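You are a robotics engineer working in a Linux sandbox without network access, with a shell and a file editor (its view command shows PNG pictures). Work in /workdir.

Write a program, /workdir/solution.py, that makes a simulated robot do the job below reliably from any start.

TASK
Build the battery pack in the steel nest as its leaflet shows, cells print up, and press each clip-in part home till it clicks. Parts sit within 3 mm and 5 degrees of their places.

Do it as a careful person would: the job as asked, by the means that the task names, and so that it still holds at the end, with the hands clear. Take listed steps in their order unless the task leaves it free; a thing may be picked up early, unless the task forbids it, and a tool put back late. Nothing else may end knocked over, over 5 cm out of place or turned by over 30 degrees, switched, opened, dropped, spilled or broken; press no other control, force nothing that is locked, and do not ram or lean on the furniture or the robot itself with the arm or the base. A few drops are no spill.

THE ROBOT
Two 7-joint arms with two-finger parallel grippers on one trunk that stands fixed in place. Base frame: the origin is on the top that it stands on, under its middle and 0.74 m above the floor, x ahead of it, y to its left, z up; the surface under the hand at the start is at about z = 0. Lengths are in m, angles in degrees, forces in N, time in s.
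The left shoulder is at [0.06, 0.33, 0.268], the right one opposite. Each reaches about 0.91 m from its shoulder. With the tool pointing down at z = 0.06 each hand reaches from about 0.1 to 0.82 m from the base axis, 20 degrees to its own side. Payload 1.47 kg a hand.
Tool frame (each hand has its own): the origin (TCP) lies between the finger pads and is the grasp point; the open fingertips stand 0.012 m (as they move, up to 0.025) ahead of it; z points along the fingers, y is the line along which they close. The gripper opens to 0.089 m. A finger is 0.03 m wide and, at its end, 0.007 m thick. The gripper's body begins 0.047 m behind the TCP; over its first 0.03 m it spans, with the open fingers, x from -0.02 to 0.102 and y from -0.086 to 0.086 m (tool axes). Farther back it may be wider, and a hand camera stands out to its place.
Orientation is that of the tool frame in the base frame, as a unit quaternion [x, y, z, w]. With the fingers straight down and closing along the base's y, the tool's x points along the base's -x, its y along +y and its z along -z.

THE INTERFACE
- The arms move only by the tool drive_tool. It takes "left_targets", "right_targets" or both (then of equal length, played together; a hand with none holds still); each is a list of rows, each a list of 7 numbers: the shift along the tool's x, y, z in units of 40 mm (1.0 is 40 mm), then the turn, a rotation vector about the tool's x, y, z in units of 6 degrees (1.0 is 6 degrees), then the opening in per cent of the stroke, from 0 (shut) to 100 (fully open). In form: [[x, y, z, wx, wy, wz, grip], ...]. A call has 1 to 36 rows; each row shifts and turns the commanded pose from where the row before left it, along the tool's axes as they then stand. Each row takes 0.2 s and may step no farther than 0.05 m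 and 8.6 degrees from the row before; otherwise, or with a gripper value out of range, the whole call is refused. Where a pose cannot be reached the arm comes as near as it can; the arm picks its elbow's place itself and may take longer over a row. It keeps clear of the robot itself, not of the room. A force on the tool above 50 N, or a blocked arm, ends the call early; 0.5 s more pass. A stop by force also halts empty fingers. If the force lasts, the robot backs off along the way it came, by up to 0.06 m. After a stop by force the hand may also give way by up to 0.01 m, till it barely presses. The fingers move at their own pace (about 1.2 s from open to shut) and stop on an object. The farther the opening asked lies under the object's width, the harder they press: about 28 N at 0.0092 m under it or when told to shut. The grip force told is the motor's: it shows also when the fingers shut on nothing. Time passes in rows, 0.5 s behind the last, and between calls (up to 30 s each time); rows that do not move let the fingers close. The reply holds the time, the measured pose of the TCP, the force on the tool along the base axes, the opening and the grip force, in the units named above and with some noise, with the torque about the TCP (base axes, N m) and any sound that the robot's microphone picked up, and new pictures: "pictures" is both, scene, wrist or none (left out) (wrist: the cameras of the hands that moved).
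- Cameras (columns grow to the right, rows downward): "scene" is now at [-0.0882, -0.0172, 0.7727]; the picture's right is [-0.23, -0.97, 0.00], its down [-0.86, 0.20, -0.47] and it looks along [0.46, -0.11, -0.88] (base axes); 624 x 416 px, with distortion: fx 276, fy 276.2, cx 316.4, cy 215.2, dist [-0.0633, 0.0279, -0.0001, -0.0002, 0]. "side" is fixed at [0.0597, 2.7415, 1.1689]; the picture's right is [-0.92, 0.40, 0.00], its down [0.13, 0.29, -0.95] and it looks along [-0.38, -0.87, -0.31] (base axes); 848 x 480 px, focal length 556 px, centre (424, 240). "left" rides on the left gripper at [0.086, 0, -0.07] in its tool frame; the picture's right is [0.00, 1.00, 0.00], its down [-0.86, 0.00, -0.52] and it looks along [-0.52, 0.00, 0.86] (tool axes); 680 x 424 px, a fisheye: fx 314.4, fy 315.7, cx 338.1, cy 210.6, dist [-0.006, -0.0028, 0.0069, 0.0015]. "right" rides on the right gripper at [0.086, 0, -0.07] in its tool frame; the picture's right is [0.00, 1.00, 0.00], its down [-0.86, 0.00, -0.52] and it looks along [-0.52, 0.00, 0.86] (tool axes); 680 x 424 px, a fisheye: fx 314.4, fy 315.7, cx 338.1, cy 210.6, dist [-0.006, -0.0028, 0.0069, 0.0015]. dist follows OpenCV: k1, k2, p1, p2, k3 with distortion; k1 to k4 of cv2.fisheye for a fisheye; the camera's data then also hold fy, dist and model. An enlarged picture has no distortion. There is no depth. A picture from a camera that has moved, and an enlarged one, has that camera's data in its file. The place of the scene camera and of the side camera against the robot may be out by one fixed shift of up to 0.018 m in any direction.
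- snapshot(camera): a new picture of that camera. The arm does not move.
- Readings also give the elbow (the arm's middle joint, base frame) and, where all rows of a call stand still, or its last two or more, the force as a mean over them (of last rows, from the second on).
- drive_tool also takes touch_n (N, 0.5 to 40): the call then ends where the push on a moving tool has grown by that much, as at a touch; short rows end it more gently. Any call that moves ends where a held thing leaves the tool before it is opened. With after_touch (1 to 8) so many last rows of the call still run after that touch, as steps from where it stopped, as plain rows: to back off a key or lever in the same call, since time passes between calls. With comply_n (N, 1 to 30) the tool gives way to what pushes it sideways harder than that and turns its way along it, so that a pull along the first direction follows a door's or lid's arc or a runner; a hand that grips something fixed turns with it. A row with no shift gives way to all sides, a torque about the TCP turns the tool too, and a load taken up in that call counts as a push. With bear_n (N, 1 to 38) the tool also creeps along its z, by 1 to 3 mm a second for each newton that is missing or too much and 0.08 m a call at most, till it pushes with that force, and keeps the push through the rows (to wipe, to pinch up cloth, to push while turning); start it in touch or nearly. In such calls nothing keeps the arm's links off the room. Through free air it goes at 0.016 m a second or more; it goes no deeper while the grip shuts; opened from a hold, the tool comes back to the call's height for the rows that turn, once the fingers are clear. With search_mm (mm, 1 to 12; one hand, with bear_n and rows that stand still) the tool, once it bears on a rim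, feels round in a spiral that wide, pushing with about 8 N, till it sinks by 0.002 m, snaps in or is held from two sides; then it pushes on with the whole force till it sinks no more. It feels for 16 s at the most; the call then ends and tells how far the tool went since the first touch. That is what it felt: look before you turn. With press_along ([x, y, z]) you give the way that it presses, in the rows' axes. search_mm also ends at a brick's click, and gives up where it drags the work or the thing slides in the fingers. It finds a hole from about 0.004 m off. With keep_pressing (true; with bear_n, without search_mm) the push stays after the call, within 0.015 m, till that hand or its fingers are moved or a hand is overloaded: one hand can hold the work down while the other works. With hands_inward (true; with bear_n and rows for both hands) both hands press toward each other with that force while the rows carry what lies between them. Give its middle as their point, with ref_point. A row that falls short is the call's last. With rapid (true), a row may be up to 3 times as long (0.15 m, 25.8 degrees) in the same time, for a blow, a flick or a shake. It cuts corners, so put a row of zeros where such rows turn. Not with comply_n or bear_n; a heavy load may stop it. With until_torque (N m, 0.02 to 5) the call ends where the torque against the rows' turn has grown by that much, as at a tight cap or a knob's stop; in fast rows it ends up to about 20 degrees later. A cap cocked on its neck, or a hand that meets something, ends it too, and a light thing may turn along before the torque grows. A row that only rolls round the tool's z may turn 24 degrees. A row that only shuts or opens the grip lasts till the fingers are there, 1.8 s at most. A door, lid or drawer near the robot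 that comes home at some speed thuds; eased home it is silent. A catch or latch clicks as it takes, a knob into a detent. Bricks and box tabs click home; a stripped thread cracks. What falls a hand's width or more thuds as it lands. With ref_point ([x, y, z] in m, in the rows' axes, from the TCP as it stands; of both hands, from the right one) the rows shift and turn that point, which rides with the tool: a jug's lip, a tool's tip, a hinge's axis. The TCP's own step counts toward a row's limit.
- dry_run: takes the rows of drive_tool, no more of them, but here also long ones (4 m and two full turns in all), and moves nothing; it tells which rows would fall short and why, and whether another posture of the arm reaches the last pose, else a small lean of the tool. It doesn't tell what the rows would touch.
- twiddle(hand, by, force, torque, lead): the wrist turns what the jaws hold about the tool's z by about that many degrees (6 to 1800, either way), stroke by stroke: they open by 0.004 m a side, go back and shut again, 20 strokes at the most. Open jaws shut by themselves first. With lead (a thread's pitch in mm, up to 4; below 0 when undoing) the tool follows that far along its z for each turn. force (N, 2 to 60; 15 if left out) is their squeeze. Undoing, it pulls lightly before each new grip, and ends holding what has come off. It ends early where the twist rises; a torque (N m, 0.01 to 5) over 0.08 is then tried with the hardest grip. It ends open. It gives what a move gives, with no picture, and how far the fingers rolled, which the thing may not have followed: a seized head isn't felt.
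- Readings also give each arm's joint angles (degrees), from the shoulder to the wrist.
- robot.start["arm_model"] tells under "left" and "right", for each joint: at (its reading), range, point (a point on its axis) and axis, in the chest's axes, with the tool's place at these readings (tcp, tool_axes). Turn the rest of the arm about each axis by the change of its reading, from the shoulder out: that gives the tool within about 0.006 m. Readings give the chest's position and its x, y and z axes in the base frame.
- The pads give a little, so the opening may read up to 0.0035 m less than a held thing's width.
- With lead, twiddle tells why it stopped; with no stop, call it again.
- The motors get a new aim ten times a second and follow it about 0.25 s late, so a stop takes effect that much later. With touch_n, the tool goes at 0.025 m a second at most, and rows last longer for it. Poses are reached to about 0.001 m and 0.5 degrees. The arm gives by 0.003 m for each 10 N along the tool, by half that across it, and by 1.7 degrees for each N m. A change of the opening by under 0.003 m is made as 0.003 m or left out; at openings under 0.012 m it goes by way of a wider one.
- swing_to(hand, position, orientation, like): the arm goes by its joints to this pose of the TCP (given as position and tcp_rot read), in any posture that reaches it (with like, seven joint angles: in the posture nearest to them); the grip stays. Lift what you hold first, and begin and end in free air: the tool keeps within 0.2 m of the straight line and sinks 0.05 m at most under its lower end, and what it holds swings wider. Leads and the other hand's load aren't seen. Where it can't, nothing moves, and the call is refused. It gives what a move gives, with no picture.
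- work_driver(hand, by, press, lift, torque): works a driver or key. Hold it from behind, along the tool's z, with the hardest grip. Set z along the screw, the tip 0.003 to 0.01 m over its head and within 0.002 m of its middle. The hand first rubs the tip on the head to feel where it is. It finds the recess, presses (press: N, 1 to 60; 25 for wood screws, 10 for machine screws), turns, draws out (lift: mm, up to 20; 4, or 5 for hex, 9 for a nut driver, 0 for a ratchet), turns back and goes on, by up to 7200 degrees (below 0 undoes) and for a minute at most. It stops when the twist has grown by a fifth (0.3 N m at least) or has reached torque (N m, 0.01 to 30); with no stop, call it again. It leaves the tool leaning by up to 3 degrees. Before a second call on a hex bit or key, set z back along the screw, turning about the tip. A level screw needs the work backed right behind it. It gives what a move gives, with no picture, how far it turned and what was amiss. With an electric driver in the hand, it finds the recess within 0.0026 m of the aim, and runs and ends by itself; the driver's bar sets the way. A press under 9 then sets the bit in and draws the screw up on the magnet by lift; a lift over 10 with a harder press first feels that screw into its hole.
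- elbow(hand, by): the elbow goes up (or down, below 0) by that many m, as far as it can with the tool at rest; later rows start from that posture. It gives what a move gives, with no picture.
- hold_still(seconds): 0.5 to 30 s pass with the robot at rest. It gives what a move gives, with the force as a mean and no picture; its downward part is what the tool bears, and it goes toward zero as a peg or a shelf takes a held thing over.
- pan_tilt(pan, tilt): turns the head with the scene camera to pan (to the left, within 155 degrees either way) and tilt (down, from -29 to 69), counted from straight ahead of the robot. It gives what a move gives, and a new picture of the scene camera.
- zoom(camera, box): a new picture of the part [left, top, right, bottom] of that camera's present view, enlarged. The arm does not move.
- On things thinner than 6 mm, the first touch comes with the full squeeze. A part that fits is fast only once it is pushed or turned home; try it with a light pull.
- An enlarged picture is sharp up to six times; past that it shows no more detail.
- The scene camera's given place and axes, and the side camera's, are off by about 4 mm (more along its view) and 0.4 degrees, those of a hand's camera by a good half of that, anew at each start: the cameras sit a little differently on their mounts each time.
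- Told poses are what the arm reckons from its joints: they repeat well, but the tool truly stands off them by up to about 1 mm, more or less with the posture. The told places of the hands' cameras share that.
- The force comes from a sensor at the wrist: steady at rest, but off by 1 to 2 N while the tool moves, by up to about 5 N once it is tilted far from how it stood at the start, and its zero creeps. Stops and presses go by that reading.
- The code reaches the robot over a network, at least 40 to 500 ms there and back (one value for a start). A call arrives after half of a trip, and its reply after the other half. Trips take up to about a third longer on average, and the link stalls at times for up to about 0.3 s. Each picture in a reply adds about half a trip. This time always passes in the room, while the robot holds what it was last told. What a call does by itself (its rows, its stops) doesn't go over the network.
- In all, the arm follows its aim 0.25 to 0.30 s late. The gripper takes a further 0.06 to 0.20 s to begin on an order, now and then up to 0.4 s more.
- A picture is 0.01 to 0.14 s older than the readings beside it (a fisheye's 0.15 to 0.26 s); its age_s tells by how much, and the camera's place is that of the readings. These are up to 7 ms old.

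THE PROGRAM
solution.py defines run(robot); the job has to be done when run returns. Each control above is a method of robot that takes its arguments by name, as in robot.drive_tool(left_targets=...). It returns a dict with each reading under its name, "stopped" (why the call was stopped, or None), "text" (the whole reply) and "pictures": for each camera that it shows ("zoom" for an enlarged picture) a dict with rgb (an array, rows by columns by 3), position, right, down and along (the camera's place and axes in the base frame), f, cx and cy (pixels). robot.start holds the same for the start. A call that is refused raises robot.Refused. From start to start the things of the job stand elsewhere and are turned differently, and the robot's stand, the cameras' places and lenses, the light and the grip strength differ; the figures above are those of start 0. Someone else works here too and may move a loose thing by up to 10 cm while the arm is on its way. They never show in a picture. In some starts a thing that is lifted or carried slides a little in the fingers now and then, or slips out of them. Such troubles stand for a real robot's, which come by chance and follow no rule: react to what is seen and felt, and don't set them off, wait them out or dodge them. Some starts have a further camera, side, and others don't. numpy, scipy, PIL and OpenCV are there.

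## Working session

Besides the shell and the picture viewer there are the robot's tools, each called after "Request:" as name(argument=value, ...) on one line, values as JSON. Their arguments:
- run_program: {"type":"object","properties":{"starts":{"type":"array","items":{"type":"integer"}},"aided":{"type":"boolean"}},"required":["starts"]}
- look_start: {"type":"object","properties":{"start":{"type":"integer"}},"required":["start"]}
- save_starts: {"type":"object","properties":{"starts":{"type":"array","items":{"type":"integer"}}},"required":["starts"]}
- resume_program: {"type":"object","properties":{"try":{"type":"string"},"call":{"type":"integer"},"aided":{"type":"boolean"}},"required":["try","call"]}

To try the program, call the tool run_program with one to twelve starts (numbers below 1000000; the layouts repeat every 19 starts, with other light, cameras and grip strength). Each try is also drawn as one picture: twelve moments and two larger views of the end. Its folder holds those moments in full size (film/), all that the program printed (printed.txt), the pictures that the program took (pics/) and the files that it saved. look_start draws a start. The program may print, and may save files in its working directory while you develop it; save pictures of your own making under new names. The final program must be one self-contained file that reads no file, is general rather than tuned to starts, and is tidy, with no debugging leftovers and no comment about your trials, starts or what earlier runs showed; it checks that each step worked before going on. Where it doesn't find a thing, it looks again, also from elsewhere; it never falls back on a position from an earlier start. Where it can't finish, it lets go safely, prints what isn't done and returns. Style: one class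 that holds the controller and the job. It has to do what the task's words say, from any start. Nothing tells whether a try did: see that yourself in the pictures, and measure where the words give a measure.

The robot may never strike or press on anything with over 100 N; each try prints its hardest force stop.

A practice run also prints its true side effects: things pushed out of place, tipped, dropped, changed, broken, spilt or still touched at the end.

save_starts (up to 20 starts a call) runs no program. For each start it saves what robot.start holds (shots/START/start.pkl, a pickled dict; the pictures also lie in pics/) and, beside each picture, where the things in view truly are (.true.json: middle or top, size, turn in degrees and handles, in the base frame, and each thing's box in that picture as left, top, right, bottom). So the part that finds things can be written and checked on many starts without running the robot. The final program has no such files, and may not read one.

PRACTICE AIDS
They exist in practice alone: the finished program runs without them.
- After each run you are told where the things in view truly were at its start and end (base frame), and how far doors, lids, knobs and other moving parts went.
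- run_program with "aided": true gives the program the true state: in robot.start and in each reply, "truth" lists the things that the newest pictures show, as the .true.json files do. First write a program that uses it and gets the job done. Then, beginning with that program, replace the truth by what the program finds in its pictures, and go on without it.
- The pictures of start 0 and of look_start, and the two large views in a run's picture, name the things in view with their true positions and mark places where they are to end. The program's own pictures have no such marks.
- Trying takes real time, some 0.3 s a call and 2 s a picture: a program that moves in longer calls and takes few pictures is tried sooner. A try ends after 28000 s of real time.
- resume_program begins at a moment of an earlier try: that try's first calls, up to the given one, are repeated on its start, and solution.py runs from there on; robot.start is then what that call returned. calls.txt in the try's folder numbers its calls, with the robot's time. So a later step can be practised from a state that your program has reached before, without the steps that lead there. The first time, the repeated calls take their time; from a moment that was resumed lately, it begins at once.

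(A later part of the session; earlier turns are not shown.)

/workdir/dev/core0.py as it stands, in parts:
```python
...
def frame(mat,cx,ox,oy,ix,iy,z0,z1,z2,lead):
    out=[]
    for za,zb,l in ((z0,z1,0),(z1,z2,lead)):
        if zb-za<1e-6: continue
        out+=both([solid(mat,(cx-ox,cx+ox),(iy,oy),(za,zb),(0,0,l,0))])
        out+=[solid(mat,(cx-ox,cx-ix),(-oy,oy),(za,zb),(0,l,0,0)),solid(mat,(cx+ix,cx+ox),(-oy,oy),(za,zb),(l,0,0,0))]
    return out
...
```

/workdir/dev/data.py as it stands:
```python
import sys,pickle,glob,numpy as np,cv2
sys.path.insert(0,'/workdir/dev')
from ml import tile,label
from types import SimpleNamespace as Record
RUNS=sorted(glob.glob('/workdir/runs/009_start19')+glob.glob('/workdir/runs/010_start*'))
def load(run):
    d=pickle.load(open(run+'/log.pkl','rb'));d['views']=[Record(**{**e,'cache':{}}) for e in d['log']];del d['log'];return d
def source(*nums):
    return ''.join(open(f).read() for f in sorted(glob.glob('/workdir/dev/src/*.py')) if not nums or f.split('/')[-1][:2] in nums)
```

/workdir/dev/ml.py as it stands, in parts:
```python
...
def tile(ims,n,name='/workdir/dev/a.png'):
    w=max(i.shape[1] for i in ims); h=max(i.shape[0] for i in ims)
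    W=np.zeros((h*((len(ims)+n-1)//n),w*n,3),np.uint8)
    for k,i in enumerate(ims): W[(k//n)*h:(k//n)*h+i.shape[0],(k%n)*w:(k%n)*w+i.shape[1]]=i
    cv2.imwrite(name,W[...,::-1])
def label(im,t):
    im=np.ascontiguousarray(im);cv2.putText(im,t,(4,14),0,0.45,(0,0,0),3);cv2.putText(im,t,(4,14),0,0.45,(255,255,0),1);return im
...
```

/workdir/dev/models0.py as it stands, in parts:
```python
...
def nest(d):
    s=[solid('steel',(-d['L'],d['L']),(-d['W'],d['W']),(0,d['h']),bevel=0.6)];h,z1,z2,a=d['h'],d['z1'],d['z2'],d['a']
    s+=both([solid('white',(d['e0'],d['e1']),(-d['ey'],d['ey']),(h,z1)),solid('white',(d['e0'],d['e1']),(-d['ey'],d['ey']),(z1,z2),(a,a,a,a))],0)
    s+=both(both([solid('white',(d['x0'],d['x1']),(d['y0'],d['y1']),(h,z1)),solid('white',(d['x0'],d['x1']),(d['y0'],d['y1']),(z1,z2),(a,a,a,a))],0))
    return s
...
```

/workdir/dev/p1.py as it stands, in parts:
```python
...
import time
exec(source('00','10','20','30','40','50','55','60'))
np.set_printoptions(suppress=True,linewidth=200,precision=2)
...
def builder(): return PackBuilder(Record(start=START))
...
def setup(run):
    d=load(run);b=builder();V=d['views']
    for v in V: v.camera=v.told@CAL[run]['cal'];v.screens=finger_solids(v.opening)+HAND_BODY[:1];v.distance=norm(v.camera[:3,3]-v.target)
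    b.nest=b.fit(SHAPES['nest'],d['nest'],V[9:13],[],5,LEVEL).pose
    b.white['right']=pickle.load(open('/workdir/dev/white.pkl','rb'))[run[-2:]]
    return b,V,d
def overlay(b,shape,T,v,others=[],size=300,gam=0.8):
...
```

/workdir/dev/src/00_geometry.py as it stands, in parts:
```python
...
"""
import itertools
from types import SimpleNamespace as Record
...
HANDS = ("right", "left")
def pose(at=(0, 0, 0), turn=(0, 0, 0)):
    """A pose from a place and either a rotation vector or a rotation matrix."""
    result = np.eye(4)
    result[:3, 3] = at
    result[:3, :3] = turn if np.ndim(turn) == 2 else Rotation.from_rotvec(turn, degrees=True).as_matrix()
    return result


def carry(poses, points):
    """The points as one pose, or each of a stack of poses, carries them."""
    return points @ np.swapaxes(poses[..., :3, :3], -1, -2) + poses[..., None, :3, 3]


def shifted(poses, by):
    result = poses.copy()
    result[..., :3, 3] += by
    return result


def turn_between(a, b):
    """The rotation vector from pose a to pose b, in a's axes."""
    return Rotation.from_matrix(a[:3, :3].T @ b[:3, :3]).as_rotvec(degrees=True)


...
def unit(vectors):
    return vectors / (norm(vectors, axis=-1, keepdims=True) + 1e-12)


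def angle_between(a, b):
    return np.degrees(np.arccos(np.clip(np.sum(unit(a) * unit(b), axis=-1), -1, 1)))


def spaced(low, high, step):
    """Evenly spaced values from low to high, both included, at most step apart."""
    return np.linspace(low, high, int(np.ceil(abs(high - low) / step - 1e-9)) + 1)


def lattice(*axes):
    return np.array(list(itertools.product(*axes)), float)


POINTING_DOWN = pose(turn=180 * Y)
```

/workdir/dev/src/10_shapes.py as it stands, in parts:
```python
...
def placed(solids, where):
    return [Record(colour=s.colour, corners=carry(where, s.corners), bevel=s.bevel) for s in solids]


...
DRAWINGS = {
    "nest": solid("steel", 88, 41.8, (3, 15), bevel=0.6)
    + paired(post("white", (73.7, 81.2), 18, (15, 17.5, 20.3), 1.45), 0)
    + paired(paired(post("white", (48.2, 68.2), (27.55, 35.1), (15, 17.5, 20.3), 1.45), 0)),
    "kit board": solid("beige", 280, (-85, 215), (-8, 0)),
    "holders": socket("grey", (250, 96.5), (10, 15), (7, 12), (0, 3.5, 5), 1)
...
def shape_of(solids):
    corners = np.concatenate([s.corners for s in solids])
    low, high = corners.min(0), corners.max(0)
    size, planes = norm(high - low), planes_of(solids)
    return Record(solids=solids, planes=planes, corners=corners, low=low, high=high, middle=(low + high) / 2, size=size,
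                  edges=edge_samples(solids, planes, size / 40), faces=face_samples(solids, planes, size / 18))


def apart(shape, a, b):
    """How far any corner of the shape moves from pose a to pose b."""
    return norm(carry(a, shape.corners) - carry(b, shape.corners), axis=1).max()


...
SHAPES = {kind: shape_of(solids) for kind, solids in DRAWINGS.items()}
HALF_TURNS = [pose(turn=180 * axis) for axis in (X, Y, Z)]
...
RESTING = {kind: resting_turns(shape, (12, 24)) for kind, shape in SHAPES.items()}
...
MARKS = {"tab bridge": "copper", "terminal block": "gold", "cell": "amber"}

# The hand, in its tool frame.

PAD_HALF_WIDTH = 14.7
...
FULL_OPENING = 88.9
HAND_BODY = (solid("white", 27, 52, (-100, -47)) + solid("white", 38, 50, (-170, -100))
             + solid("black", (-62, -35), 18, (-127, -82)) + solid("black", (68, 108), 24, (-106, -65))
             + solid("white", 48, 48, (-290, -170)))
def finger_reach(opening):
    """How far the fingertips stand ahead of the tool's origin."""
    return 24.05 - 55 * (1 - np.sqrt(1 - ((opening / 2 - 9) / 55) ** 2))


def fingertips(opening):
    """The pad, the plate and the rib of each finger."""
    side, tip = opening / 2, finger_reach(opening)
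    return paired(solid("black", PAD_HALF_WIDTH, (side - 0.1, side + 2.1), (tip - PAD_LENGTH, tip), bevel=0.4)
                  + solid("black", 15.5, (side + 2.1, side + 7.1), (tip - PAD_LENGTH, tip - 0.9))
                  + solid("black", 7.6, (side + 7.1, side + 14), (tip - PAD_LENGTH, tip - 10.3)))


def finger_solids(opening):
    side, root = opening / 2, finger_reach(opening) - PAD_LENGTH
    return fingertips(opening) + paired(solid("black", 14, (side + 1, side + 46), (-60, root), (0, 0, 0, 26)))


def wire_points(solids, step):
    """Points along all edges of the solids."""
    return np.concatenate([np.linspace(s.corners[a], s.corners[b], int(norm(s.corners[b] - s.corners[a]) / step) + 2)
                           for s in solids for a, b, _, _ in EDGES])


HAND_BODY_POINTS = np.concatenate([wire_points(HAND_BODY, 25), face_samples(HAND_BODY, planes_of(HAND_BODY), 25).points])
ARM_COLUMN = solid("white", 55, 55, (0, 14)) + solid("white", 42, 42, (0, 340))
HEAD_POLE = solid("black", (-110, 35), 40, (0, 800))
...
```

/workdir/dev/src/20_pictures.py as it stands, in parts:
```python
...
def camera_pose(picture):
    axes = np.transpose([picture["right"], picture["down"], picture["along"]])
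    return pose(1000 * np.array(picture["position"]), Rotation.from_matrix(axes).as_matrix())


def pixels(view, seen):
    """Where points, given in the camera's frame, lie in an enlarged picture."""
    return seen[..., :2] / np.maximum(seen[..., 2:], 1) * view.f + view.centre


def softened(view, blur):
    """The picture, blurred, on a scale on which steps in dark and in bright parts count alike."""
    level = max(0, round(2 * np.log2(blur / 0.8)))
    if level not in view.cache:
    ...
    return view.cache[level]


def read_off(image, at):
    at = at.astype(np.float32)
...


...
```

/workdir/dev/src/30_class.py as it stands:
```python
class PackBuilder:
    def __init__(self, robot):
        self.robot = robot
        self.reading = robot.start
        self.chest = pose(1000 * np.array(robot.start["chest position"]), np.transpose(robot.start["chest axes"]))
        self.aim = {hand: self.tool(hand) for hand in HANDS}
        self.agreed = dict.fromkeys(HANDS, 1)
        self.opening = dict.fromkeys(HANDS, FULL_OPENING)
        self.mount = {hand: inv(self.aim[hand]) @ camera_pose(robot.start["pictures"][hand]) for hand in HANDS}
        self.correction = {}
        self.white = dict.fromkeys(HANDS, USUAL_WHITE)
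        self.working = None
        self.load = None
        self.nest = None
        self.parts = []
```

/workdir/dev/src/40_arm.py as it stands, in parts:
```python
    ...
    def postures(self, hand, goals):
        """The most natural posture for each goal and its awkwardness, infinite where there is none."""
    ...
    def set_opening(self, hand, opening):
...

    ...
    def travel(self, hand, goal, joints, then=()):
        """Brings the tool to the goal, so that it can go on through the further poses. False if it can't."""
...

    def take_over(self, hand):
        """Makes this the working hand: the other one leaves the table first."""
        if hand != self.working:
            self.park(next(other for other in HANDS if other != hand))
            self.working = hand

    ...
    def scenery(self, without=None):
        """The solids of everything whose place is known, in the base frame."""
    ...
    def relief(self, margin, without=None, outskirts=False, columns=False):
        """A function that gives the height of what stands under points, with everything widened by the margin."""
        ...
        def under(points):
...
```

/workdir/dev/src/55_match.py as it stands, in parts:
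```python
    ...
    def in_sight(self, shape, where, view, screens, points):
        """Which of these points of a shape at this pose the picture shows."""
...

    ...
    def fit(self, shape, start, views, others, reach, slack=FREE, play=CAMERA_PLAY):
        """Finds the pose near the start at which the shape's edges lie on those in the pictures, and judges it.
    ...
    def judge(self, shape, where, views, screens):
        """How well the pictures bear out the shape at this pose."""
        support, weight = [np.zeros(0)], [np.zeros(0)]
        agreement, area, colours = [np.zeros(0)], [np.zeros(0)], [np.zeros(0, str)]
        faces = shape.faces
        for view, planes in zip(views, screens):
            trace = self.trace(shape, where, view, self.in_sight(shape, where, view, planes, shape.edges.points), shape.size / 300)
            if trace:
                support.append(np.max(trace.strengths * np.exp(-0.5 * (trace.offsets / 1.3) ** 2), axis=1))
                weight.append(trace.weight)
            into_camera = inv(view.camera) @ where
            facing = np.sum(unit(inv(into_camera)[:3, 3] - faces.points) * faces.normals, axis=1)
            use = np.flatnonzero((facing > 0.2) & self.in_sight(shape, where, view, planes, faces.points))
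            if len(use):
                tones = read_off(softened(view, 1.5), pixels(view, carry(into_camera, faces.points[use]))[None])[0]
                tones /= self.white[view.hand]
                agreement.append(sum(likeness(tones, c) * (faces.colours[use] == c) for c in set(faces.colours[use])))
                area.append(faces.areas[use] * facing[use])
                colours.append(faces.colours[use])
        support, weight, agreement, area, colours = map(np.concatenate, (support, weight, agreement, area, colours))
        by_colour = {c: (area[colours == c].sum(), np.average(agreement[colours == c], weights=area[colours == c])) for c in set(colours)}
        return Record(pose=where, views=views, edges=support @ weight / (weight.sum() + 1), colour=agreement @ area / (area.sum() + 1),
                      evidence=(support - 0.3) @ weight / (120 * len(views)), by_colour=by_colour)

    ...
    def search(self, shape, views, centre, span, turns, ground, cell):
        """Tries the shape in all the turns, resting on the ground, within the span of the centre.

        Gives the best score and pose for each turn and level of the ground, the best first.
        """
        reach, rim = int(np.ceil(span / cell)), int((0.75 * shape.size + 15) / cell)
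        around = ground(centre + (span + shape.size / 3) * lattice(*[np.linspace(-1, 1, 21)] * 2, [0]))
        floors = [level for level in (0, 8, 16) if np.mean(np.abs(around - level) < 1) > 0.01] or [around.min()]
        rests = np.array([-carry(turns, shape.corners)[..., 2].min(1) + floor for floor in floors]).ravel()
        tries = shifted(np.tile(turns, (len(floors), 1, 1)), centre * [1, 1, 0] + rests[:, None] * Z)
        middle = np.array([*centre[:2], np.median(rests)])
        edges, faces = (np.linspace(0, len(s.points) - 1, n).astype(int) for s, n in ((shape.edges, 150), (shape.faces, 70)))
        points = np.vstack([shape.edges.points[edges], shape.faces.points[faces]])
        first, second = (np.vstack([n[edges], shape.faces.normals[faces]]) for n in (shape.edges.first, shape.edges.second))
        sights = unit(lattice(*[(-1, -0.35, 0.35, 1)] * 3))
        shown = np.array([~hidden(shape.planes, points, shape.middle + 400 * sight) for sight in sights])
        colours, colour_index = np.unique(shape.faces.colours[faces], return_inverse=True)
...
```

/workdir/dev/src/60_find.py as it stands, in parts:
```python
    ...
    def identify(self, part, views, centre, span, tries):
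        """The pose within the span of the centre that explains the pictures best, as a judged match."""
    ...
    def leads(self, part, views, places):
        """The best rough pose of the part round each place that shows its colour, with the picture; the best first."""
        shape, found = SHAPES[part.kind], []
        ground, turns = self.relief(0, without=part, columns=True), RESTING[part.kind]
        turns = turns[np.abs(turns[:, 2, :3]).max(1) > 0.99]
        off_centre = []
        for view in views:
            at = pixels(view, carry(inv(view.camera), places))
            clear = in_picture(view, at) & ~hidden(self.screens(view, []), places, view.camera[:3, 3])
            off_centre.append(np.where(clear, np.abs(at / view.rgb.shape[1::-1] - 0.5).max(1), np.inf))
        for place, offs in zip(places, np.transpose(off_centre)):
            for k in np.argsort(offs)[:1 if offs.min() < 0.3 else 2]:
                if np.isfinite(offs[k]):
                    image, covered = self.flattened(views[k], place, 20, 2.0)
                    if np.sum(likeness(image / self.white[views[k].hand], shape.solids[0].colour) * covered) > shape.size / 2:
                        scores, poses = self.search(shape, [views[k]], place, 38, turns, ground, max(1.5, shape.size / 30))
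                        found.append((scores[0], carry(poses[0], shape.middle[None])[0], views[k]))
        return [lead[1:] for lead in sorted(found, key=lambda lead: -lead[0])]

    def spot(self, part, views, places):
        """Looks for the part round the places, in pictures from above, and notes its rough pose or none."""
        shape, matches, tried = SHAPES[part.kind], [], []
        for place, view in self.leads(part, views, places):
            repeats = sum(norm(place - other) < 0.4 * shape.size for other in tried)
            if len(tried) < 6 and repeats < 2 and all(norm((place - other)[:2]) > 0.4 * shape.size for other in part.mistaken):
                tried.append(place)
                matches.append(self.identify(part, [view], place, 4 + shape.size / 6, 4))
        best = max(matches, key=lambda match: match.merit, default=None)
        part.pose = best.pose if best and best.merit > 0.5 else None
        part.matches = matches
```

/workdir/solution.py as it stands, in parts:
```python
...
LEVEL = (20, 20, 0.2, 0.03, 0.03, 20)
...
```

```bash
cd /workdir/dev; cat > p12.py <<'E'
from p1 import *
res={**pickle.load(open('fits0.pkl','rb')),**pickle.load(open('fits1.pkl','rb'))};ims=[]
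for r,kind,n in eval(sys.argv[1]):
    run=[x for x in RUNS if x[-2:]==r][0];b,V,d=setup(run);places=carry(b.nest,lattice(spaced(-330,330,74),spaced(-270,215,74),[5]))
    b.parts=[Record(kind=V[i].tag,pose=res[run,i][0][0],mistaken=[],target=V[i].target) for i in range(13,33,2)]
    p=[q for q in b.parts if q.kind.endswith(kind)][n];sh=SHAPES[p.kind];b.spot(p,V[3:9],places)
    for m in sorted(p.matches,key=lambda m:-m.merit)[:2]:
        v=m.views[0];c=pixels(v,carry(inv(v.camera)@m.pose,sh.middle[None]))[0];im=v.rgb.copy();cv2.circle(im,tuple(np.int32(c)),35,(255,0,255),2)
        ims+=[label(overlay(b,sh,m.pose,v,b.scenery(p),230,0.7),f'{r} {m.merit:.2f} {m.edges:.2f}'),cv2.resize(im,(230,230),interpolation=cv2.INTER_AREA)]
tile(ims,8)
E
python3 p12.py "[('24','idge',0),('37','idge',0),('28','cell',1),('31','fuse',0)]"
```

```text
(no output)
```

View /workdir/dev/a.png

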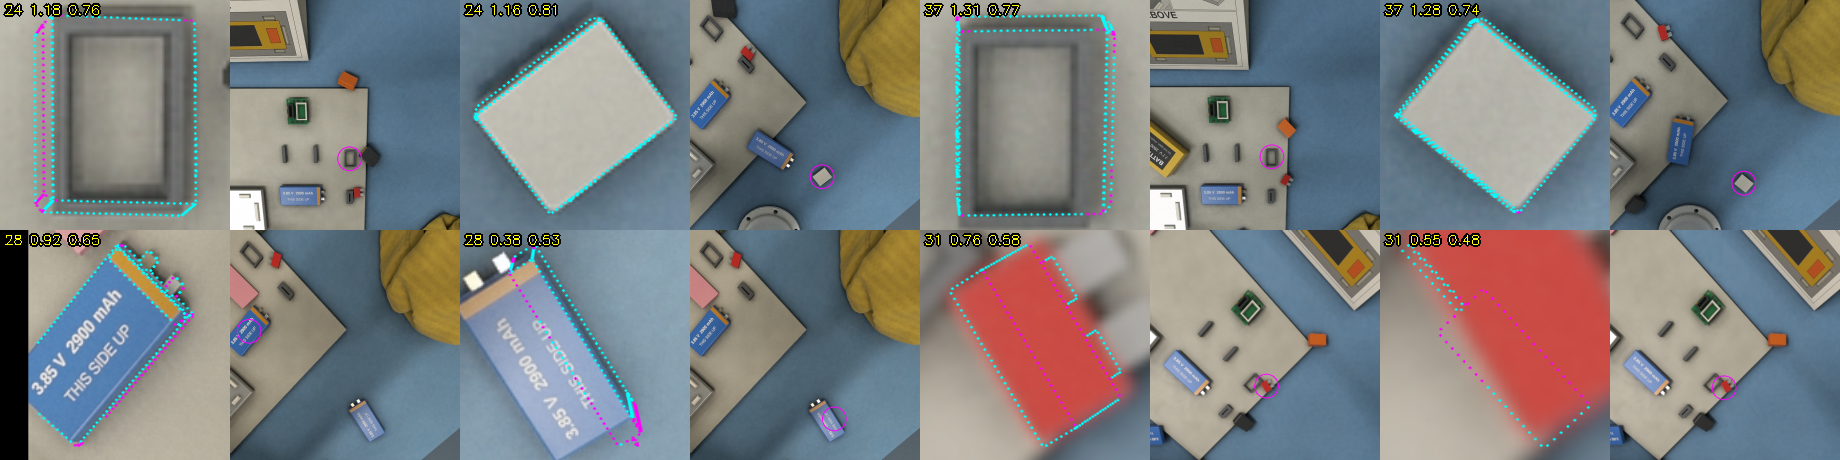

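```bash
cd /workdir/dev; cat > src/50_camera.py <<'E'
    # ------------------------------------------------------------------------ taking pictures

    def photo(self, hand, target, radius):
        """An enlarged picture of what lies within the radius of the target, from where the hand is."""
        self.reading = self.robot.hold_still(seconds=0.5)
        lens = self.robot.start["pictures"][hand]
        seen = carry(inv(self.tool(hand) @ self.mount[hand]), target[None])[0]
        height, width = lens["rgb"].shape[:2]
        half = lens["f"] * max(np.arctan(radius / norm(seen)), np.radians(9))
        middle = [lens["cx"], lens["cy"]] + lens["f"] * np.radians(angle_between(seen, Z)) * unit(seen[:2])
        middle = np.clip(middle, 20, [width - 20, height - 20])
        box = np.clip([middle - half, middle + half], 0, [width, height])
        picture = self.robot.zoom(camera=hand, box=box.ravel().tolist())["pictures"]["zoom"]
        tool = self.tool(hand)
        return Record(hand=hand, rgb=picture["rgb"], f=picture["f"], centre=np.array([picture["cx"], picture["cy"]]) - 0.5,
                      camera=tool @ self.correction.get(hand, np.eye(4)) @ inv(tool) @ camera_pose(picture), tool=tool,
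                      screens=finger_solids(self.gap(hand)) + HAND_BODY[:1], cache={})

    def calibrate(self, hand):
        """Works out from a picture of the open fingers how the camera really sits on the hand."""
        view = self.photo(hand, self.tool(hand)[:3, 3], 70)
        view.screens = view.screens[len(OPEN_FINGERS.solids):]
        match = self.fit(OPEN_FINGERS, view.tool, [view], [], 5, FIXED, MOUNT_PLAY)
        if match.edges > 0.68:
            self.correction[hand] = inv(view.tool) @ match.views[0].camera @ inv(view.camera) @ view.tool

    def balance(self, view):
        """Takes the kit board's colour in the picture as this camera's white."""
        board = SHAPES["kit board"]
        points = board.faces.points[board.faces.normals[:, 2] > 0]
        points = points[self.in_sight(board, self.nest, view, self.screens(view, DRAWINGS["nest"]), points)]
        if len(points) > 25:
            self.whites[view.hand].append(np.median(read_off(softened(view, 1.5), pixels(view, carry(inv(view.camera) @ self.nest, points))[None])[0], axis=0))

    def white(self, hand):
        return np.median(self.whites[hand] or [USUAL_WHITE], axis=0)

    def vantages(self, hand, target, radius, distance, slant, unlike, facing):
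        """The tool poses and postures from which the hand can look at the target, the most suitable first."""
        raised = np.clip(np.degrees(np.arctan(radius / distance)) - 7, 0, 17)
        sights = [(0, 0)] + list(itertools.product(range(0, 360, 30), (18, 34, 50)))
        cameras = np.array([pose(target, bearing * Z) @ pose(turn=off * Y) @ pose(distance * Z, roll * Z) @ POINTING_DOWN @ pose(turn=-raised * X)
                            for bearing, off in sights for roll in range(0, 360, 45)])
        tools, sights = cameras @ inv(self.mount[hand]), cameras[:, :3, 3] - target
        points = carry(tools, np.concatenate([HAND_BODY_POINTS, wire_points(finger_solids(FULL_OPENING), 15)]))
        room = (points[..., 2] - self.relief(15, columns=True)(points)).min(1)
        outside = (points[..., 2] - self.relief(10, outskirts=True)(points)).min(1) < 0
        sight_lines = target + np.linspace(0.2, 0.9, 20)[:, None] * sights[:, None]
        blind = (sight_lines[..., 2] < self.relief(5, columns=True)(sight_lines)).any(1)
        lean = angle_between(tools[:, :3, 2], -Z)
        dislike = ((angle_between(sights, Z) - slant) / 16) ** 2 + 6 * blind + 6 * outside + (lean / 70) ** 2
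        dislike += sum(6 * np.maximum(0, 1 - angle_between(sights, view.camera[:3, 3] - target) / 60) for view in unlike)
        if facing is not None:
            dislike += 12 * np.maximum(0, 0.6 - unit(sights) @ facing)
        usable = np.flatnonzero((room > 30) & (lean < 70))
        joints, cost = self.postures(hand, tools[usable])
        cost += dislike[usable] + np.abs(joints - self.joints(hand)).max(1) / 120
        return [(tools[usable[k]], joints[k]) for k in np.argsort(cost)[:12] if np.isfinite(cost[k])]

    def look_at(self, target, radius, distance, slant=0, unlike=(), facing=None):
        """Takes a picture of the target from the place that suits best. None if neither arm finds such a place.

        It is best seen at this slant, from other sides than in the unlike pictures and, with
        facing, from that side.
        """
        for hand in self.hands():
            for tool, joints in self.vantages(hand, target, radius, distance, slant, unlike, facing):
                self.take_over(hand)
                self.set_opening(hand, FULL_OPENING)
                if self.travel(hand, tool, joints):
                    if hand not in self.correction:
                        self.calibrate(hand)
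                    view = self.photo(hand, target, radius)
                    if self.nest is not None and distance > 250:
                        self.balance(view)
                    return view
        return None

E
python3 - <<'E'
def edit(p,*pairs):
    s=open(p).read()
    for a,b in pairs:
        assert a in s,(p,a)
        s=s.replace(a,b)
    open(p,'w').write(s)
edit('src/55_match.py',("self.white[view.hand]","self.white(view.hand)"),
("""        floors = [level for level in (0, 8, 16) if np.mean(np.abs(around - level) < 1) > 0.01] or [around.min()]
""","""        levels, counts = np.unique(4 * np.round(around / 4), return_counts=True)
        floors = [levels[k] for k in np.argsort(-counts)[:3] if counts[k] > 4]
"""))
edit('src/60_find.py',("self.white[views[k].hand]","self.white(views[k].hand)"))
edit('src/10_shapes.py',("ARM_COLUMN =","OPEN_FINGERS = shape_of(fingertips(FULL_OPENING))\nARM_COLUMN ="),
('''# The hand, in its tool frame.''','''# The leaflet's steps: the part, its place on the chassis, and whether it clips in.
STEPS = [("chassis", (0, 0, 0), False), ("protection board", (48, 0, 11.2), True), ("cell", (-28, 0, 7.8), False),
         ("spacer pad", (-28, 0, 17.8), False), ("cell", (-28, 0, 21.8), False), ("tab bridge", (22.35, 0, 7.8), True),
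         ("terminal block", (56, 0, 12.6), True), ("fuse", (39, 0, 14.6), True), ("cover", (0, 0, 7.8), True),
         ("terminal cap", (56, 0, 39), True)]
CHASSIS_IN_NEST = pose((0, 0, 15))
REVERSIBLE = ("spacer pad", "terminal block", "fuse", "terminal cap")
FUSE_IN_HOLDER = pose((250, 25, 0))
BLOCK_IN_HOLDER = pose((250, 96.5, 0))

# The hand, in its tool frame.'''))
edit('src/30_class.py',("        self.white = dict.fromkeys(HANDS, USUAL_WHITE)\n","        self.whites = {hand: [] for hand in HANDS}\n"),
("        self.parts = []\n","        self.parts = [Record(kind=kind, seat=pose(place), clips=clips, pose=None, mistaken=[], home=False) for kind, place, clips in STEPS]\n        self.sounds = []\n"))
edit('src/40_arm.py',('''    def take_over(self, hand):''','''    def hands(self):
        """Both hands, the working one first."""
        return sorted(HANDS, key=lambda hand: hand != self.working)

    def take_over(self, hand):'''))
s=open('src/60_find.py').read()
s=s[:s.index("        best = max(matches, key=lambda match: match.merit, default=None)")]+'''        matches = sorted((match for match in matches if match.merit > 0.3), key=lambda match: -match.merit)
        part.pose = matches[0].pose if matches else None
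        rivals = [match.merit for match in matches if apart(shape, match.pose, part.pose) > 1.5 * shape.size]
        return bool(matches) and matches[0].merit > max([0.6, *rivals]) + 0.25

    def middle_of(self, part):
        return carry(part.pose, SHAPES[part.kind].middle[None])[0]

    def find_kit(self):
        """Finds the kit board from high up, and then measures the nest on it from close by."""
        for place in np.array([[300.0, y, 0] for y in (-200, -480, 100, -340, -50, 400)]):
            self.nest, views = None, []
            view = self.look_at(place, 330, 560)
            if view is None:
                continue
            start = self.search(SHAPES["kit"], [view], place, 240, RESTING["kit"], self.relief(0), 6)[1][0]
            match = self.fit(SHAPES["kit"], start, [view], [], 12, LEVEL)
            if match.evidence > 0.6:
                self.nest = match.pose
                for _ in range(3):
                    views += filter(None, [self.look_at(self.nest[:3, 3] + 15 * Z, 105, 260, 25, views)])
                match = self.fit(SHAPES["nest"], self.nest, views, [], 6, LEVEL)
                if match.edges > 0.6:
                    self.nest = pose((*match.pose[:2, 3], 8), turn_between(np.eye(4), match.pose)[2] * Z)
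                    return True
        return False

    def survey(self, parts, slant=0):
        """Looks for the parts all over the kit board and round it. Gives those whose place is still in doubt."""
        tiles = carry(self.nest, np.array([[x, y, 0.0] for x, y in ((-240, -120), (-240, 140), (0, 140), (240, 140), (240, -120), (0, -120))]))
        views = list(filter(None, (self.look_at(tile, 175 + 2 * slant, 420, slant) for tile in tiles)))
        wider = 74 if slant else 0
        places = carry(self.nest, lattice(spaced(-330 - wider, 330 + wider, 74), spaced(-270 - wider, 215, 74), [5]))
        plainest_first = sorted(parts, key=lambda part: ("black", "white").index(colour) + 1 if (colour := DRAWINGS[part.kind][0].colour) in ("black", "white") else 0)
        return [part for part in plainest_first if not self.spot(part, views, places)]

    def examine(self, part):
        """Measures the part from close by, from several sides. False if it isn't where it was thought to be."""
        shape, views, facing = SHAPES[part.kind], [], None
        centre = self.middle_of(part)
        for attempt in range(5):
            views += filter(None, [self.look_at(centre, shape.size / 2 + 20, max(185, 1.45 * shape.size), 32, views, facing)])
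            if attempt == 0 or not views:
                continue
            match = self.identify(part, views[-3:], centre, 10 + shape.size / 8, 8)
            if match.edges < 0.66 or match.colour < 0.45:
                if attempt > 1 and (match.edges < 0.5 or match.colour < 0.3):
                    return False
                continue
            part.pose = self.settled(part, match.pose)
            centre, facing = self.middle_of(part), part.pose[:3, 2]
            if part.kind not in MARKS or match.marked > 0.4 or facing[2] < -0.5 or attempt == 4:
                return True
        return False

    def settled(self, part, where):
        """The measured pose, laid flat if it nearly is and set down on what is under it if it nearly rests there."""
        shape = SHAPES[part.kind]
        up = np.argmax(np.abs(where[2, :3]))
        lean = np.degrees(np.cross(where[:3, up] * np.sign(where[2, up]), Z))
        if norm(lean) * shape.size < 45:
            middle = pose(carry(where, shape.middle[None])[0])
            where = middle @ pose(turn=lean) @ inv(middle) @ where
        body = carry(where, np.vstack([shape.corners, shape.edges.points]))
        gap = np.min(body[:, 2] - self.relief(0, without=part)(body))
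        return shifted(where, -gap * Z) if abs(gap) < 2.5 else where

    def locate(self, part):
        """Finds and measures the part: where it was, else round there, else anywhere."""
        for effort in range(6):
            if part.pose is not None:
                if self.examine(part):
                    return True
                last = self.middle_of(part)
                part.pose = None
                part.mistaken += [last] * (effort > 0)
            if effort == 0 and part.last_seen is not None:
                view = self.look_at(part.last_seen, 175, 420)
                self.spot(part, [view] if view else [], part.last_seen * [1, 1, 0] + lattice(*[spaced(-148, 148, 74)] * 2, [13]))
            if part.pose is None and effort < 5:
                self.survey([part], (0, 0, 25, 0, 35)[effort])
        return False

'''
open('src/60_find.py','w').write(s)
E
```

```text
(no output)
```

```bash
cd /workdir/dev; cat > edit.py <<'E'
def edit(p,*pairs):
    p='/workdir/dev/src/'+p+'.py' if '/' not in p else p
    s=open(p).read()
    for a,b in pairs:
        assert s.count(a)>=1,(p,a)
        s=s.replace(a,b)
    open(p,'w').write(s)
def between(p,a,b,new):
    p='/workdir/dev/src/'+p+'.py' if '/' not in p else p
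    s=open(p).read();i=s.index(a);j=s.index(b,i+1) if b else len(s)
    open(p,'w').write(s[:i]+new+s[j:])
E
cat > src/15_grips.py <<'E'

# ------------------------------------------------------------------------------------- grips

SIDE_ROOM = 3.5
LEAST_ROOM = 0.6


@functools.cache
def sweep_points(width, opening):
    """Points on the fingers' ends as they move between the width and the opening."""
    tip = finger_reach(np.clip(18, width, opening))
    inner, outer = width / 2 + 0.4, opening / 2 + 7.1
    across = spaced(inner, outer, 3.6)
    points = np.vstack([lattice(spaced(-15.5, 15.5, 3.5), across, [tip]), lattice([-15.5, 15.5], across, tip - spaced(3.5, 39, 3.6)),
                        lattice([-7.6, 0, 7.6], [outer + 3.5, outer + 7], tip - spaced(10.3, 39, 7))])
    return np.vstack([points, points * [1, -1, 1]])


@functools.cache
def grips_on(kind):
    """The ways to take a part between the pads: the tool's poses in its frame, the widths and how poor each hold is.

    Grips of one family differ only in where they take the part, not in the tool's direction.
    """
    shape, rows = SHAPES[kind], []
    for axis, closing in enumerate(np.eye(3)):
        width = (shape.high - shape.low)[axis]
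        ends = [shape.corners[np.abs(shape.corners[:, axis] - end[axis]) < 0.3] for end in (shape.low, shape.high)]
        low, high = np.max([end.min(0) for end in ends], axis=0), np.min([end.max(0) for end in ends], axis=0)
        area = np.delete(high - low, axis).prod()
        if width > 65 or area < 20:
            continue
        face = (low + high) / 2 + lattice(*[(np.arange(n) + 0.5) / n - 0.5 for n in np.int32(np.clip(2 * (high - low), 1, 30))]) * (high - low)
        for pitch in range(0, 360, 5):
            turn = pose(turn=np.roll(np.eye(3), axis - 1, axis=0)) @ pose(turn=pitch * Y)
            flat, whole = (carry(inv(turn), points - shape.middle) for points in (face, shape.corners))
            first = carry(inv(turn), lattice(*zip(low, high)) - shape.middle)[:, 2].min()
            ways = lattice(spaced(-24, 24, 2), first + np.r_[2:5:0.5, 5:10, 10:26:2])
            bite = np.minimum(PAD_HALF_WIDTH - np.abs(flat[:, 0] - ways[:, :1]), ways[:, 1:] - flat[:, 2])
            contact = np.clip(bite / 2.5, 0, 1) * area / len(face)
            held = contact.sum(1) + 1e-9
            lever = norm((contact @ face / held[:, None] - shape.middle)[:, :2], axis=1)
            cost = np.log(120 / np.minimum(held, 120)) + lever / 10 + (ways[:, 0] / 30) ** 2
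            for k in np.flatnonzero((held > 2.5) & (ways[:, 1] - whole[:, 2].min() < 55)):
                tool = pose(shape.middle) @ turn @ pose((ways[k, 0], 0, ways[k, 1] - finger_reach(width)))
                rows.append((tool, width, cost[k], 360 * axis + pitch))
    return Record(**dict(zip(("tools", "widths", "costs", "families"), map(np.array, zip(*rows)))))


def turns_to_go(where):
    """How many quarter turns a part that lies like this is from upright."""
    return np.round(angle_between(where[..., :3, 2], Z) / 90)


E
cat > src/70_plan.py <<'E'
    # ------------------------------------------------------------------------------- planning

    def pack(self):
        """The pose of the chassis in the nest."""
        return self.parts[0].pose if self.parts[0].home else self.nest @ CHASSIS_IN_NEST

    def landmark(self):
        """The shape by which the next part's seat is found: the pack so far, in its own frame."""
        built = [solid for part in self.parts if part.home for solid in placed(DRAWINGS[part.kind], part.seat)]
        return shape_of(built or placed(DRAWINGS["nest"], inv(CHASSIS_IN_NEST)))

    def seats(self, part):
        """The goals that put the part into the pack."""
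        turns = [np.eye(4), HALF_TURNS[2]] if part.kind in REVERSIBLE else [np.eye(4)]
        return [Record(poses=(self.pack() @ part.seat @ turn)[None], costs=0, landmark=self.landmark(), origin=self.pack(), final=True,
                       short=2.5 if part.kind == "fuse" else 0) for turn in turns]

    def stands(self, part, turns_left, hand):
        """The goals that set the part down on the kit board, so many quarter turns from upright."""
        if part.kind == "fuse" and turns_left == 0:
            origin = self.nest @ FUSE_IN_HOLDER
            return [Record(poses=(origin @ turn)[None], costs=1.5, landmark=FUSE_HOLDER, origin=origin, final=False, short=2.5)
                    for turn in (np.eye(4), HALF_TURNS[2])]
        shape, column = SHAPES[part.kind], self.column(hand)
        spots = carry(self.nest, lattice(spaced(-250, 250, 12), spaced(-60, 190, 12), [0]))
        room = sum(self.relief(margin + shape.size / 2, without=part)(spots) < 9 for margin in (5, 15, 25, 40))
        on_board = self.relief(0, without=part)(spots[:, None] + shape.size / 2 * lattice([-1, 1], [-1, 1], [0])).min(1) > 7
        dislike = 0.6 * (4 - room) + ((norm(spots - column, axis=1) - 380) / 170) ** 2 + 9 * ((room == 0) | ~on_board)
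        chosen = []
        for k in np.argsort(dislike):
            if len(chosen) < 3 and dislike[k] < 9 and all(norm(spots[k] - spots[other]) > 60 for other in chosen):
                chosen.append(k)
        goals = []
        for turns in RESTING[part.kind].reshape(-1, 40, 4, 4)[:, ::4]:
            if chosen and np.abs(turns[0, 2, :3]).max() > 0.99 and turns_to_go(turns[0]) == turns_left:
                poses = np.concatenate([shifted(turns, spots[k] - carry(turns[0], shape.corners)[:, 2].min() * Z) for k in chosen])
                inward = -np.sum(unit(poses[:, :3, 3] - column) * poses[:, :3, 2], axis=1)
                costs = 1.5 + np.repeat(dislike[chosen], len(turns)) + 2 * np.maximum(0, inward + 0.3) * (turns_left == 1)
                costs += shape.size / np.ptp(carry(turns[0], shape.corners)[:, :2], axis=0).min() / 3
                goals.append(Record(poses=poses, costs=costs, landmark=None, final=False, short=0))
        return goals

    def tightness(self, part, tools, widths):
        """How tight the fingers' ends are at each of the tool poses; infinite where they don't fit."""
        near, far = self.relief(1, without=part), self.relief(3.5, without=part)
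        lean = angle_between(tools[:, :3, 2], -Z)
        cost = np.full(len(tools), np.inf)
        for width in set(widths):
            use = np.flatnonzero((widths == width) & (lean < 72))
            points = carry(tools[use], sweep_points(width, width + 2 * SIDE_ROOM))
            room, wide = ((points[..., 2] - under(points)).min(1) for under in (near, far))
            cost[use] = np.where(room < LEAST_ROOM, np.inf, 0.5 * (wide < 0) + 0.4 * np.exp(-room / 1.5) + (lean[use] / 62) ** 2)
        return cost

    def awkwardness(self, part, hand, tools, widths):
        """The arm's posture at each of the tool poses, and how awkward it is for the arm and the hand's body."""
        cost, joints = np.full(len(tools), np.inf), np.zeros((len(tools), 7))
        grounds = (self.relief(4, without=part, columns=True), self.relief(14, without=part, columns=True),
                   self.relief(5, without=part, outskirts=True))
        for width in set(widths):
            use = np.flatnonzero(widths == width)
            points = carry(tools[use], np.vstack([HAND_BODY_POINTS, wire_points(finger_solids(width + 2 * SIDE_ROOM)[6:], 8)]))
            near, far, outside = ((points[..., 2] - under(points)).min(1) for under in grounds)
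            cost[use] = np.where(near < 3, np.inf, np.exp(-near / 8) + 0.7 * (far < 0) + 3 * (outside < 0))
        use = np.flatnonzero(np.isfinite(cost))
        if len(use):
            joints[use], strain = self.postures(hand, tools[use])
            cost[use] += 0.6 * strain
        return joints, cost

    def plans(self, part, hand, goals):
        """The grips with which the hand can take the part where it lies and bring it to one of the goals, the best first."""
        grips, found = grips_on(part.kind), []
        taking = grips.costs + self.tightness(part, part.pose @ grips.tools, grips.widths)
        taking += (angle_between(part.pose[2, :3], grips.tools[:, :3, 1]) / 30 - 3) ** 2
        usable = np.flatnonzero(np.isfinite(taking))
        for goal in goals:
            cost = taking[usable] + self.tightness(part, shifted(goal.poses[0], goal.short * Z) @ grips.tools[usable], grips.widths[usable])
            order = np.argsort(cost)[:np.isfinite(cost).sum()]
            order = order[np.sort(np.unique(grips.families[usable[order]], return_index=True)[1])][:24 if goal.landmark else 10]
            if len(order) == 0:
                continue
            tools = np.concatenate([grips.tools[usable[order]] @ roll for roll in (np.eye(4), HALF_TURNS[2])])
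            widths, cost = np.tile(grips.widths[usable[order]], 2), np.tile(cost[order], 2)
            joints, awkward = self.awkwardness(part, hand, part.pose @ tools, widths)
            for k in np.flatnonzero(np.isfinite(awkward)):
                ends, strain = self.awkwardness(part, hand, goal.poses @ tools[k], np.full(len(goal.poses), widths[k]))
                total = cost[k] + awkward[k] + strain + goal.costs + np.abs(ends - joints[k]).max(1) / 250
                found += [Record(hand=hand, grip=tools[k], width=widths[k], joints=joints[k], goal=goal, pose=goal.poses[n], cost=total[n])
                          for n in np.argsort(total)[:2] if np.isfinite(total[n])]
        return sorted(found, key=lambda plan: plan.cost)

E
python3 - <<'E'
from edit import *
edit('00_geometry',("import itertools","import functools\nimport itertools"))
edit('10_shapes',("BLOCK_IN_HOLDER = pose((250, 96.5, 0))\n","FUSE_HOLDER = shape_of(placed(DRAWINGS[\"holders\"][8:16], inv(FUSE_IN_HOLDER)))\n"))
edit('30_class',("mistaken=[], home=False","last_seen=None, mistaken=[], home=False"))
edit('60_find',("""                last = self.middle_of(part)
                part.pose = None
                part.mistaken += [last] * (effort > 0)
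""","""                part.last_seen, part.pose = self.middle_of(part), None
                part.mistaken = part.mistaken + [part.last_seen] if effort in (1, 2) else []
"""))
edit('/workdir/dev/p1.py',("source('00','10','20','30','40','50','55','60')","source()"),("b.white['right']=pickle.load(open('/workdir/dev/white.pkl','rb'))[run[-2:]]","b.whites['right']=[pickle.load(open('/workdir/dev/white.pkl','rb'))[run[-2:]]]"))
E
cat > p13.py <<'E'
from p1 import *
res={**pickle.load(open('fits0.pkl','rb')),**pickle.load(open('fits1.pkl','rb'))}
def desc(b,p,pl):
    T=p.pose@pl.grip;U=pl.pose@pl.grip;tip=carry(pl.grip,np.array([[0,0,finger_reach(pl.width)]]))[0]
    return f"{pl.hand[0]}{'F' if pl.goal.final else 's'}{pl.cost:.1f}(w{pl.width:.0f} {angle_between(T[:3,2],-Z):.0f}/{angle_between(U[:3,2],-Z):.0f})"
for run in RUNS[int(sys.argv[1])::2]:
    d=load(run);V=d['views'];b=builder();b.nest=d['nest'];left=list(range(13,33,2));t=time.time()
    for p in b.parts:
        i=[i for i in left if V[i].tag==p.kind][0];left.remove(i);p.pose=res[run,i][0][0]
    for p in b.parts: p.pose=b.settled(p,p.pose)
    print(run[-2:],end=' ')
    for p in b.parts:
        print(p.kind[-4:],end=':')
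        for k in range(4):
            n=int(turns_to_go(p.pose))
            for h in HANDS:
                P=b.plans(p,h,b.seats(p)+(b.stands(p,n-1,h) if n else []))
                if P: break
            else:
                P=b.plans(p,'right',b.stands(p,n,'right'));print('R',end='')
            if not P: print('NONE!!',end='');break
            print(desc(b,p,P[0]),end='');p.pose=P[0].pose
            if P[0].goal.final: break
        p.pose=b.pack()@p.seat;p.home=True;print(end=' ')
    print(round(time.time()-t),flush=True)
E
export OMP_NUM_THREADS=1 OPENBLAS_NUM_THREADS=1; timeout 550 python3 p13.py 0 > o0.txt 2>&1 & timeout 550 python3 p13.py 1 > o1.txt 2>&1; wait; cat o0.txt o1.txt
```

```text
19 ssis:rF0.4(w54 0/0) oard:rF2.0(w41 0/0) cell:rF0.5(w36 1/0)  pad:rF1.5(w36 0/0) cell:rF4.4(w36 15/5) idge:Rrs3.9(w23 0/0)rF6.3(w28 20/70) lock:rF3.8(w22 55/35) fuse:rF10.2(w19 20/70) over:rF0.5(w54 0/0)  cap:rF0.7(w18 0/0) 29
21 ssis:rF0.9(w54 0/0) oard:rF2.0(w41 0/0) cell:rF1.8(w36 10/10)  pad:Rrs3.7(w36 0/0)Rrs3.6(w36 0/0)Rrs3.6(w36 0/0)Rrs3.6(w36 0/0) cell:rF0.5(w36 0/0) idge:rF6.0(w28 60/30) lock:rF4.4(w22 40/50) fuse:Rrs4.2(w19 0/0)rs10.8(w19 60/30)rF3.1(w19 10/10) over:rF0.2(w54 0/0)  cap:rF0.7(w18 0/0) 24
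24 ssis:rF1.5(w54 0/0) oard:rF3.1(w41 0/0) cell:rF1.2(w36 0/0)  pad:rF2.2(w36 0/0) cell:rF2.5(w36 2/10) idge:rF6.3(w28 60/30) lock:rF2.1(w22 36/40) fuse:Rrs4.9(w19 0/0)rs8.7(w19 55/35)rF3.5(w19 15/15) over:rF1.0(w54 5/5)  cap:rF2.8(w28 11/35) 24
27 ssis:rF0.9(w54 5/0) oard:rF2.0(w41 0/0) cell:rF2.2(w36 15/15)  pad:Rrs3.6(w36 0/0)Rrs3.6(w36 0/0)Rrs3.6(w36 0/0)Rrs3.6(w36 0/0) cell:rF0.5(w36 1/0) idge:rF6.8(w28 20/70) lock:rF4.8(w22 60/30) fuse:rs11.6(w19 65/25)rF3.1(w19 10/10) over:rF0.2(w54 0/0)  cap:rF0.8(w18 0/0) 23
30 ssis:rF0.5(w54 5/0) oard:rF1.9(w41 0/0) cell:rF1.0(w36 5/5)  pad:rF1.6(w36 1/0) cell:rF1.8(w36 1/0) idge:rs7.2(w28 51/40)rF1.5(w28 5/5) lock:rF0.3(w12 5/5) fuse:RNONE!! over:rF0.7(w54 0/0)  cap:rF2.2(w18 14/25) 22
33 ssis:rF0.7(w54 5/0) oard:rF2.0(w41 0/0) cell:rF2.6(w36 12/20)  pad:rF1.4(w36 0/0) cell:rF0.5(w36 0/0) idge:rs9.9(w28 55/35)rF1.4(w28 5/5) lock:rF7.6(w22 35/55) fuse:RNONE!! over:rF0.6(w54 0/0)  cap:rF0.7(w18 0/0) 16
37 ssis:rF1.4(w54 0/0) oard:rF3.1(w41 0/0) cell:rF1.1(w36 1/0)  pad:Rrs3.7(w36 0/0)Rrs3.6(w36 0/0)Rrs3.6(w36 0/0)Rrs3.6(w36 0/0) cell:rF2.3(w36 10/10) idge:rF6.2(w28 20/70) lock:RNONE!! fuse:rs8.5(w19 60/30)rF3.5(w19 15/15) over:rF1.3(w54 0/0)  cap:rF1.1(w18 10/10) 27
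20 ssis:rF0.4(w54 0/0) oard:rF2.0(w41 0/0) cell:rF1.1(w36 10/10)  pad:rF1.5(w36 0/0) cell:rF0.5(w36 0/0) idge:Rrs3.6(w23 0/0)rs9.6(w28 60/30)rF1.0(w28 5/5) lock:rF2.7(w22 46/30) fuse:RNONE!! over:rF0.7(w54 1/0)  cap:rF3.9(w18 16/0) 33
23 ssis:rF0.4(w54 6/0) oard:rF2.0(w41 0/0) cell:rF1.3(w36 2/5)  pad:rF1.8(w36 4/0) cell:rF0.5(w36 1/0) idge:rs7.8(w28 45/45)rF1.0(w28 5/5) lock:rF0.2(w12 0/0) fuse:RNONE!! over:rF0.4(w54 0/0)  cap:rF0.7(w18 0/0) 16
25 ssis:rF1.1(w54 0/0) oard:rF2.5(w41 0/0) cell:rF3.1(w36 15/15)  pad:Rrs3.7(w36 0/0)Rrs3.6(w36 0/0)Rrs3.6(w36 0/0)Rrs3.6(w36 0/0) cell:rF3.7(w36 12/0) idge:rF8.7(w28 30/60) lock:rF3.0(w22 30/45) fuse:rs9.5(w19 60/30)rF4.5(w19 0/0) over:rF0.3(w54 5/5)  cap:rF2.4(w28 15/25) 31
28 ssis:rF1.5(w54 0/0) oard:rF2.4(w41 0/0) cell:rF1.3(w36 5/5)  pad:RNONE!! cell:rF1.8(w36 9/10) idge:rF5.7(w28 60/30) lock:rF7.9(w22 30/60) fuse:rs10.7(w19 65/25)rF2.7(w19 10/10) over:rF0.9(w54 5/5)  cap:rs9.2(w28 25/65)rF4.7(w28 60/30) 20
31 ssis:rF0.5(w54 0/0) oard:rF2.0(w41 0/0) cell:rF4.3(w36 21/25)  pad:rF1.7(w36 0/0) cell:rF0.5(w36 1/0) idge:rF4.0(w28 57/10) lock:rF7.6(w22 62/50) fuse:Rrs6.0(w19 0/0)rs9.6(w19 55/35)rF3.1(w19 10/10) over:rF0.3(w54 0/0)  cap:rF4.1(w18 18/0) 18
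36 ssis:rF0.8(w54 5/0) oard:rF2.6(w41 0/0) cell:rF0.9(w36 0/0)  pad:rF1.5(w36 0/0) cell:rF1.9(w36 1/0) idge:Rrs5.6(w28 10/10)rF9.0(w28 20/70) lock:rF6.0(w22 35/55) fuse:RNONE!! over:rF0.3(w54 5/5)  cap:rF1.8(w28 6/30) 20
```

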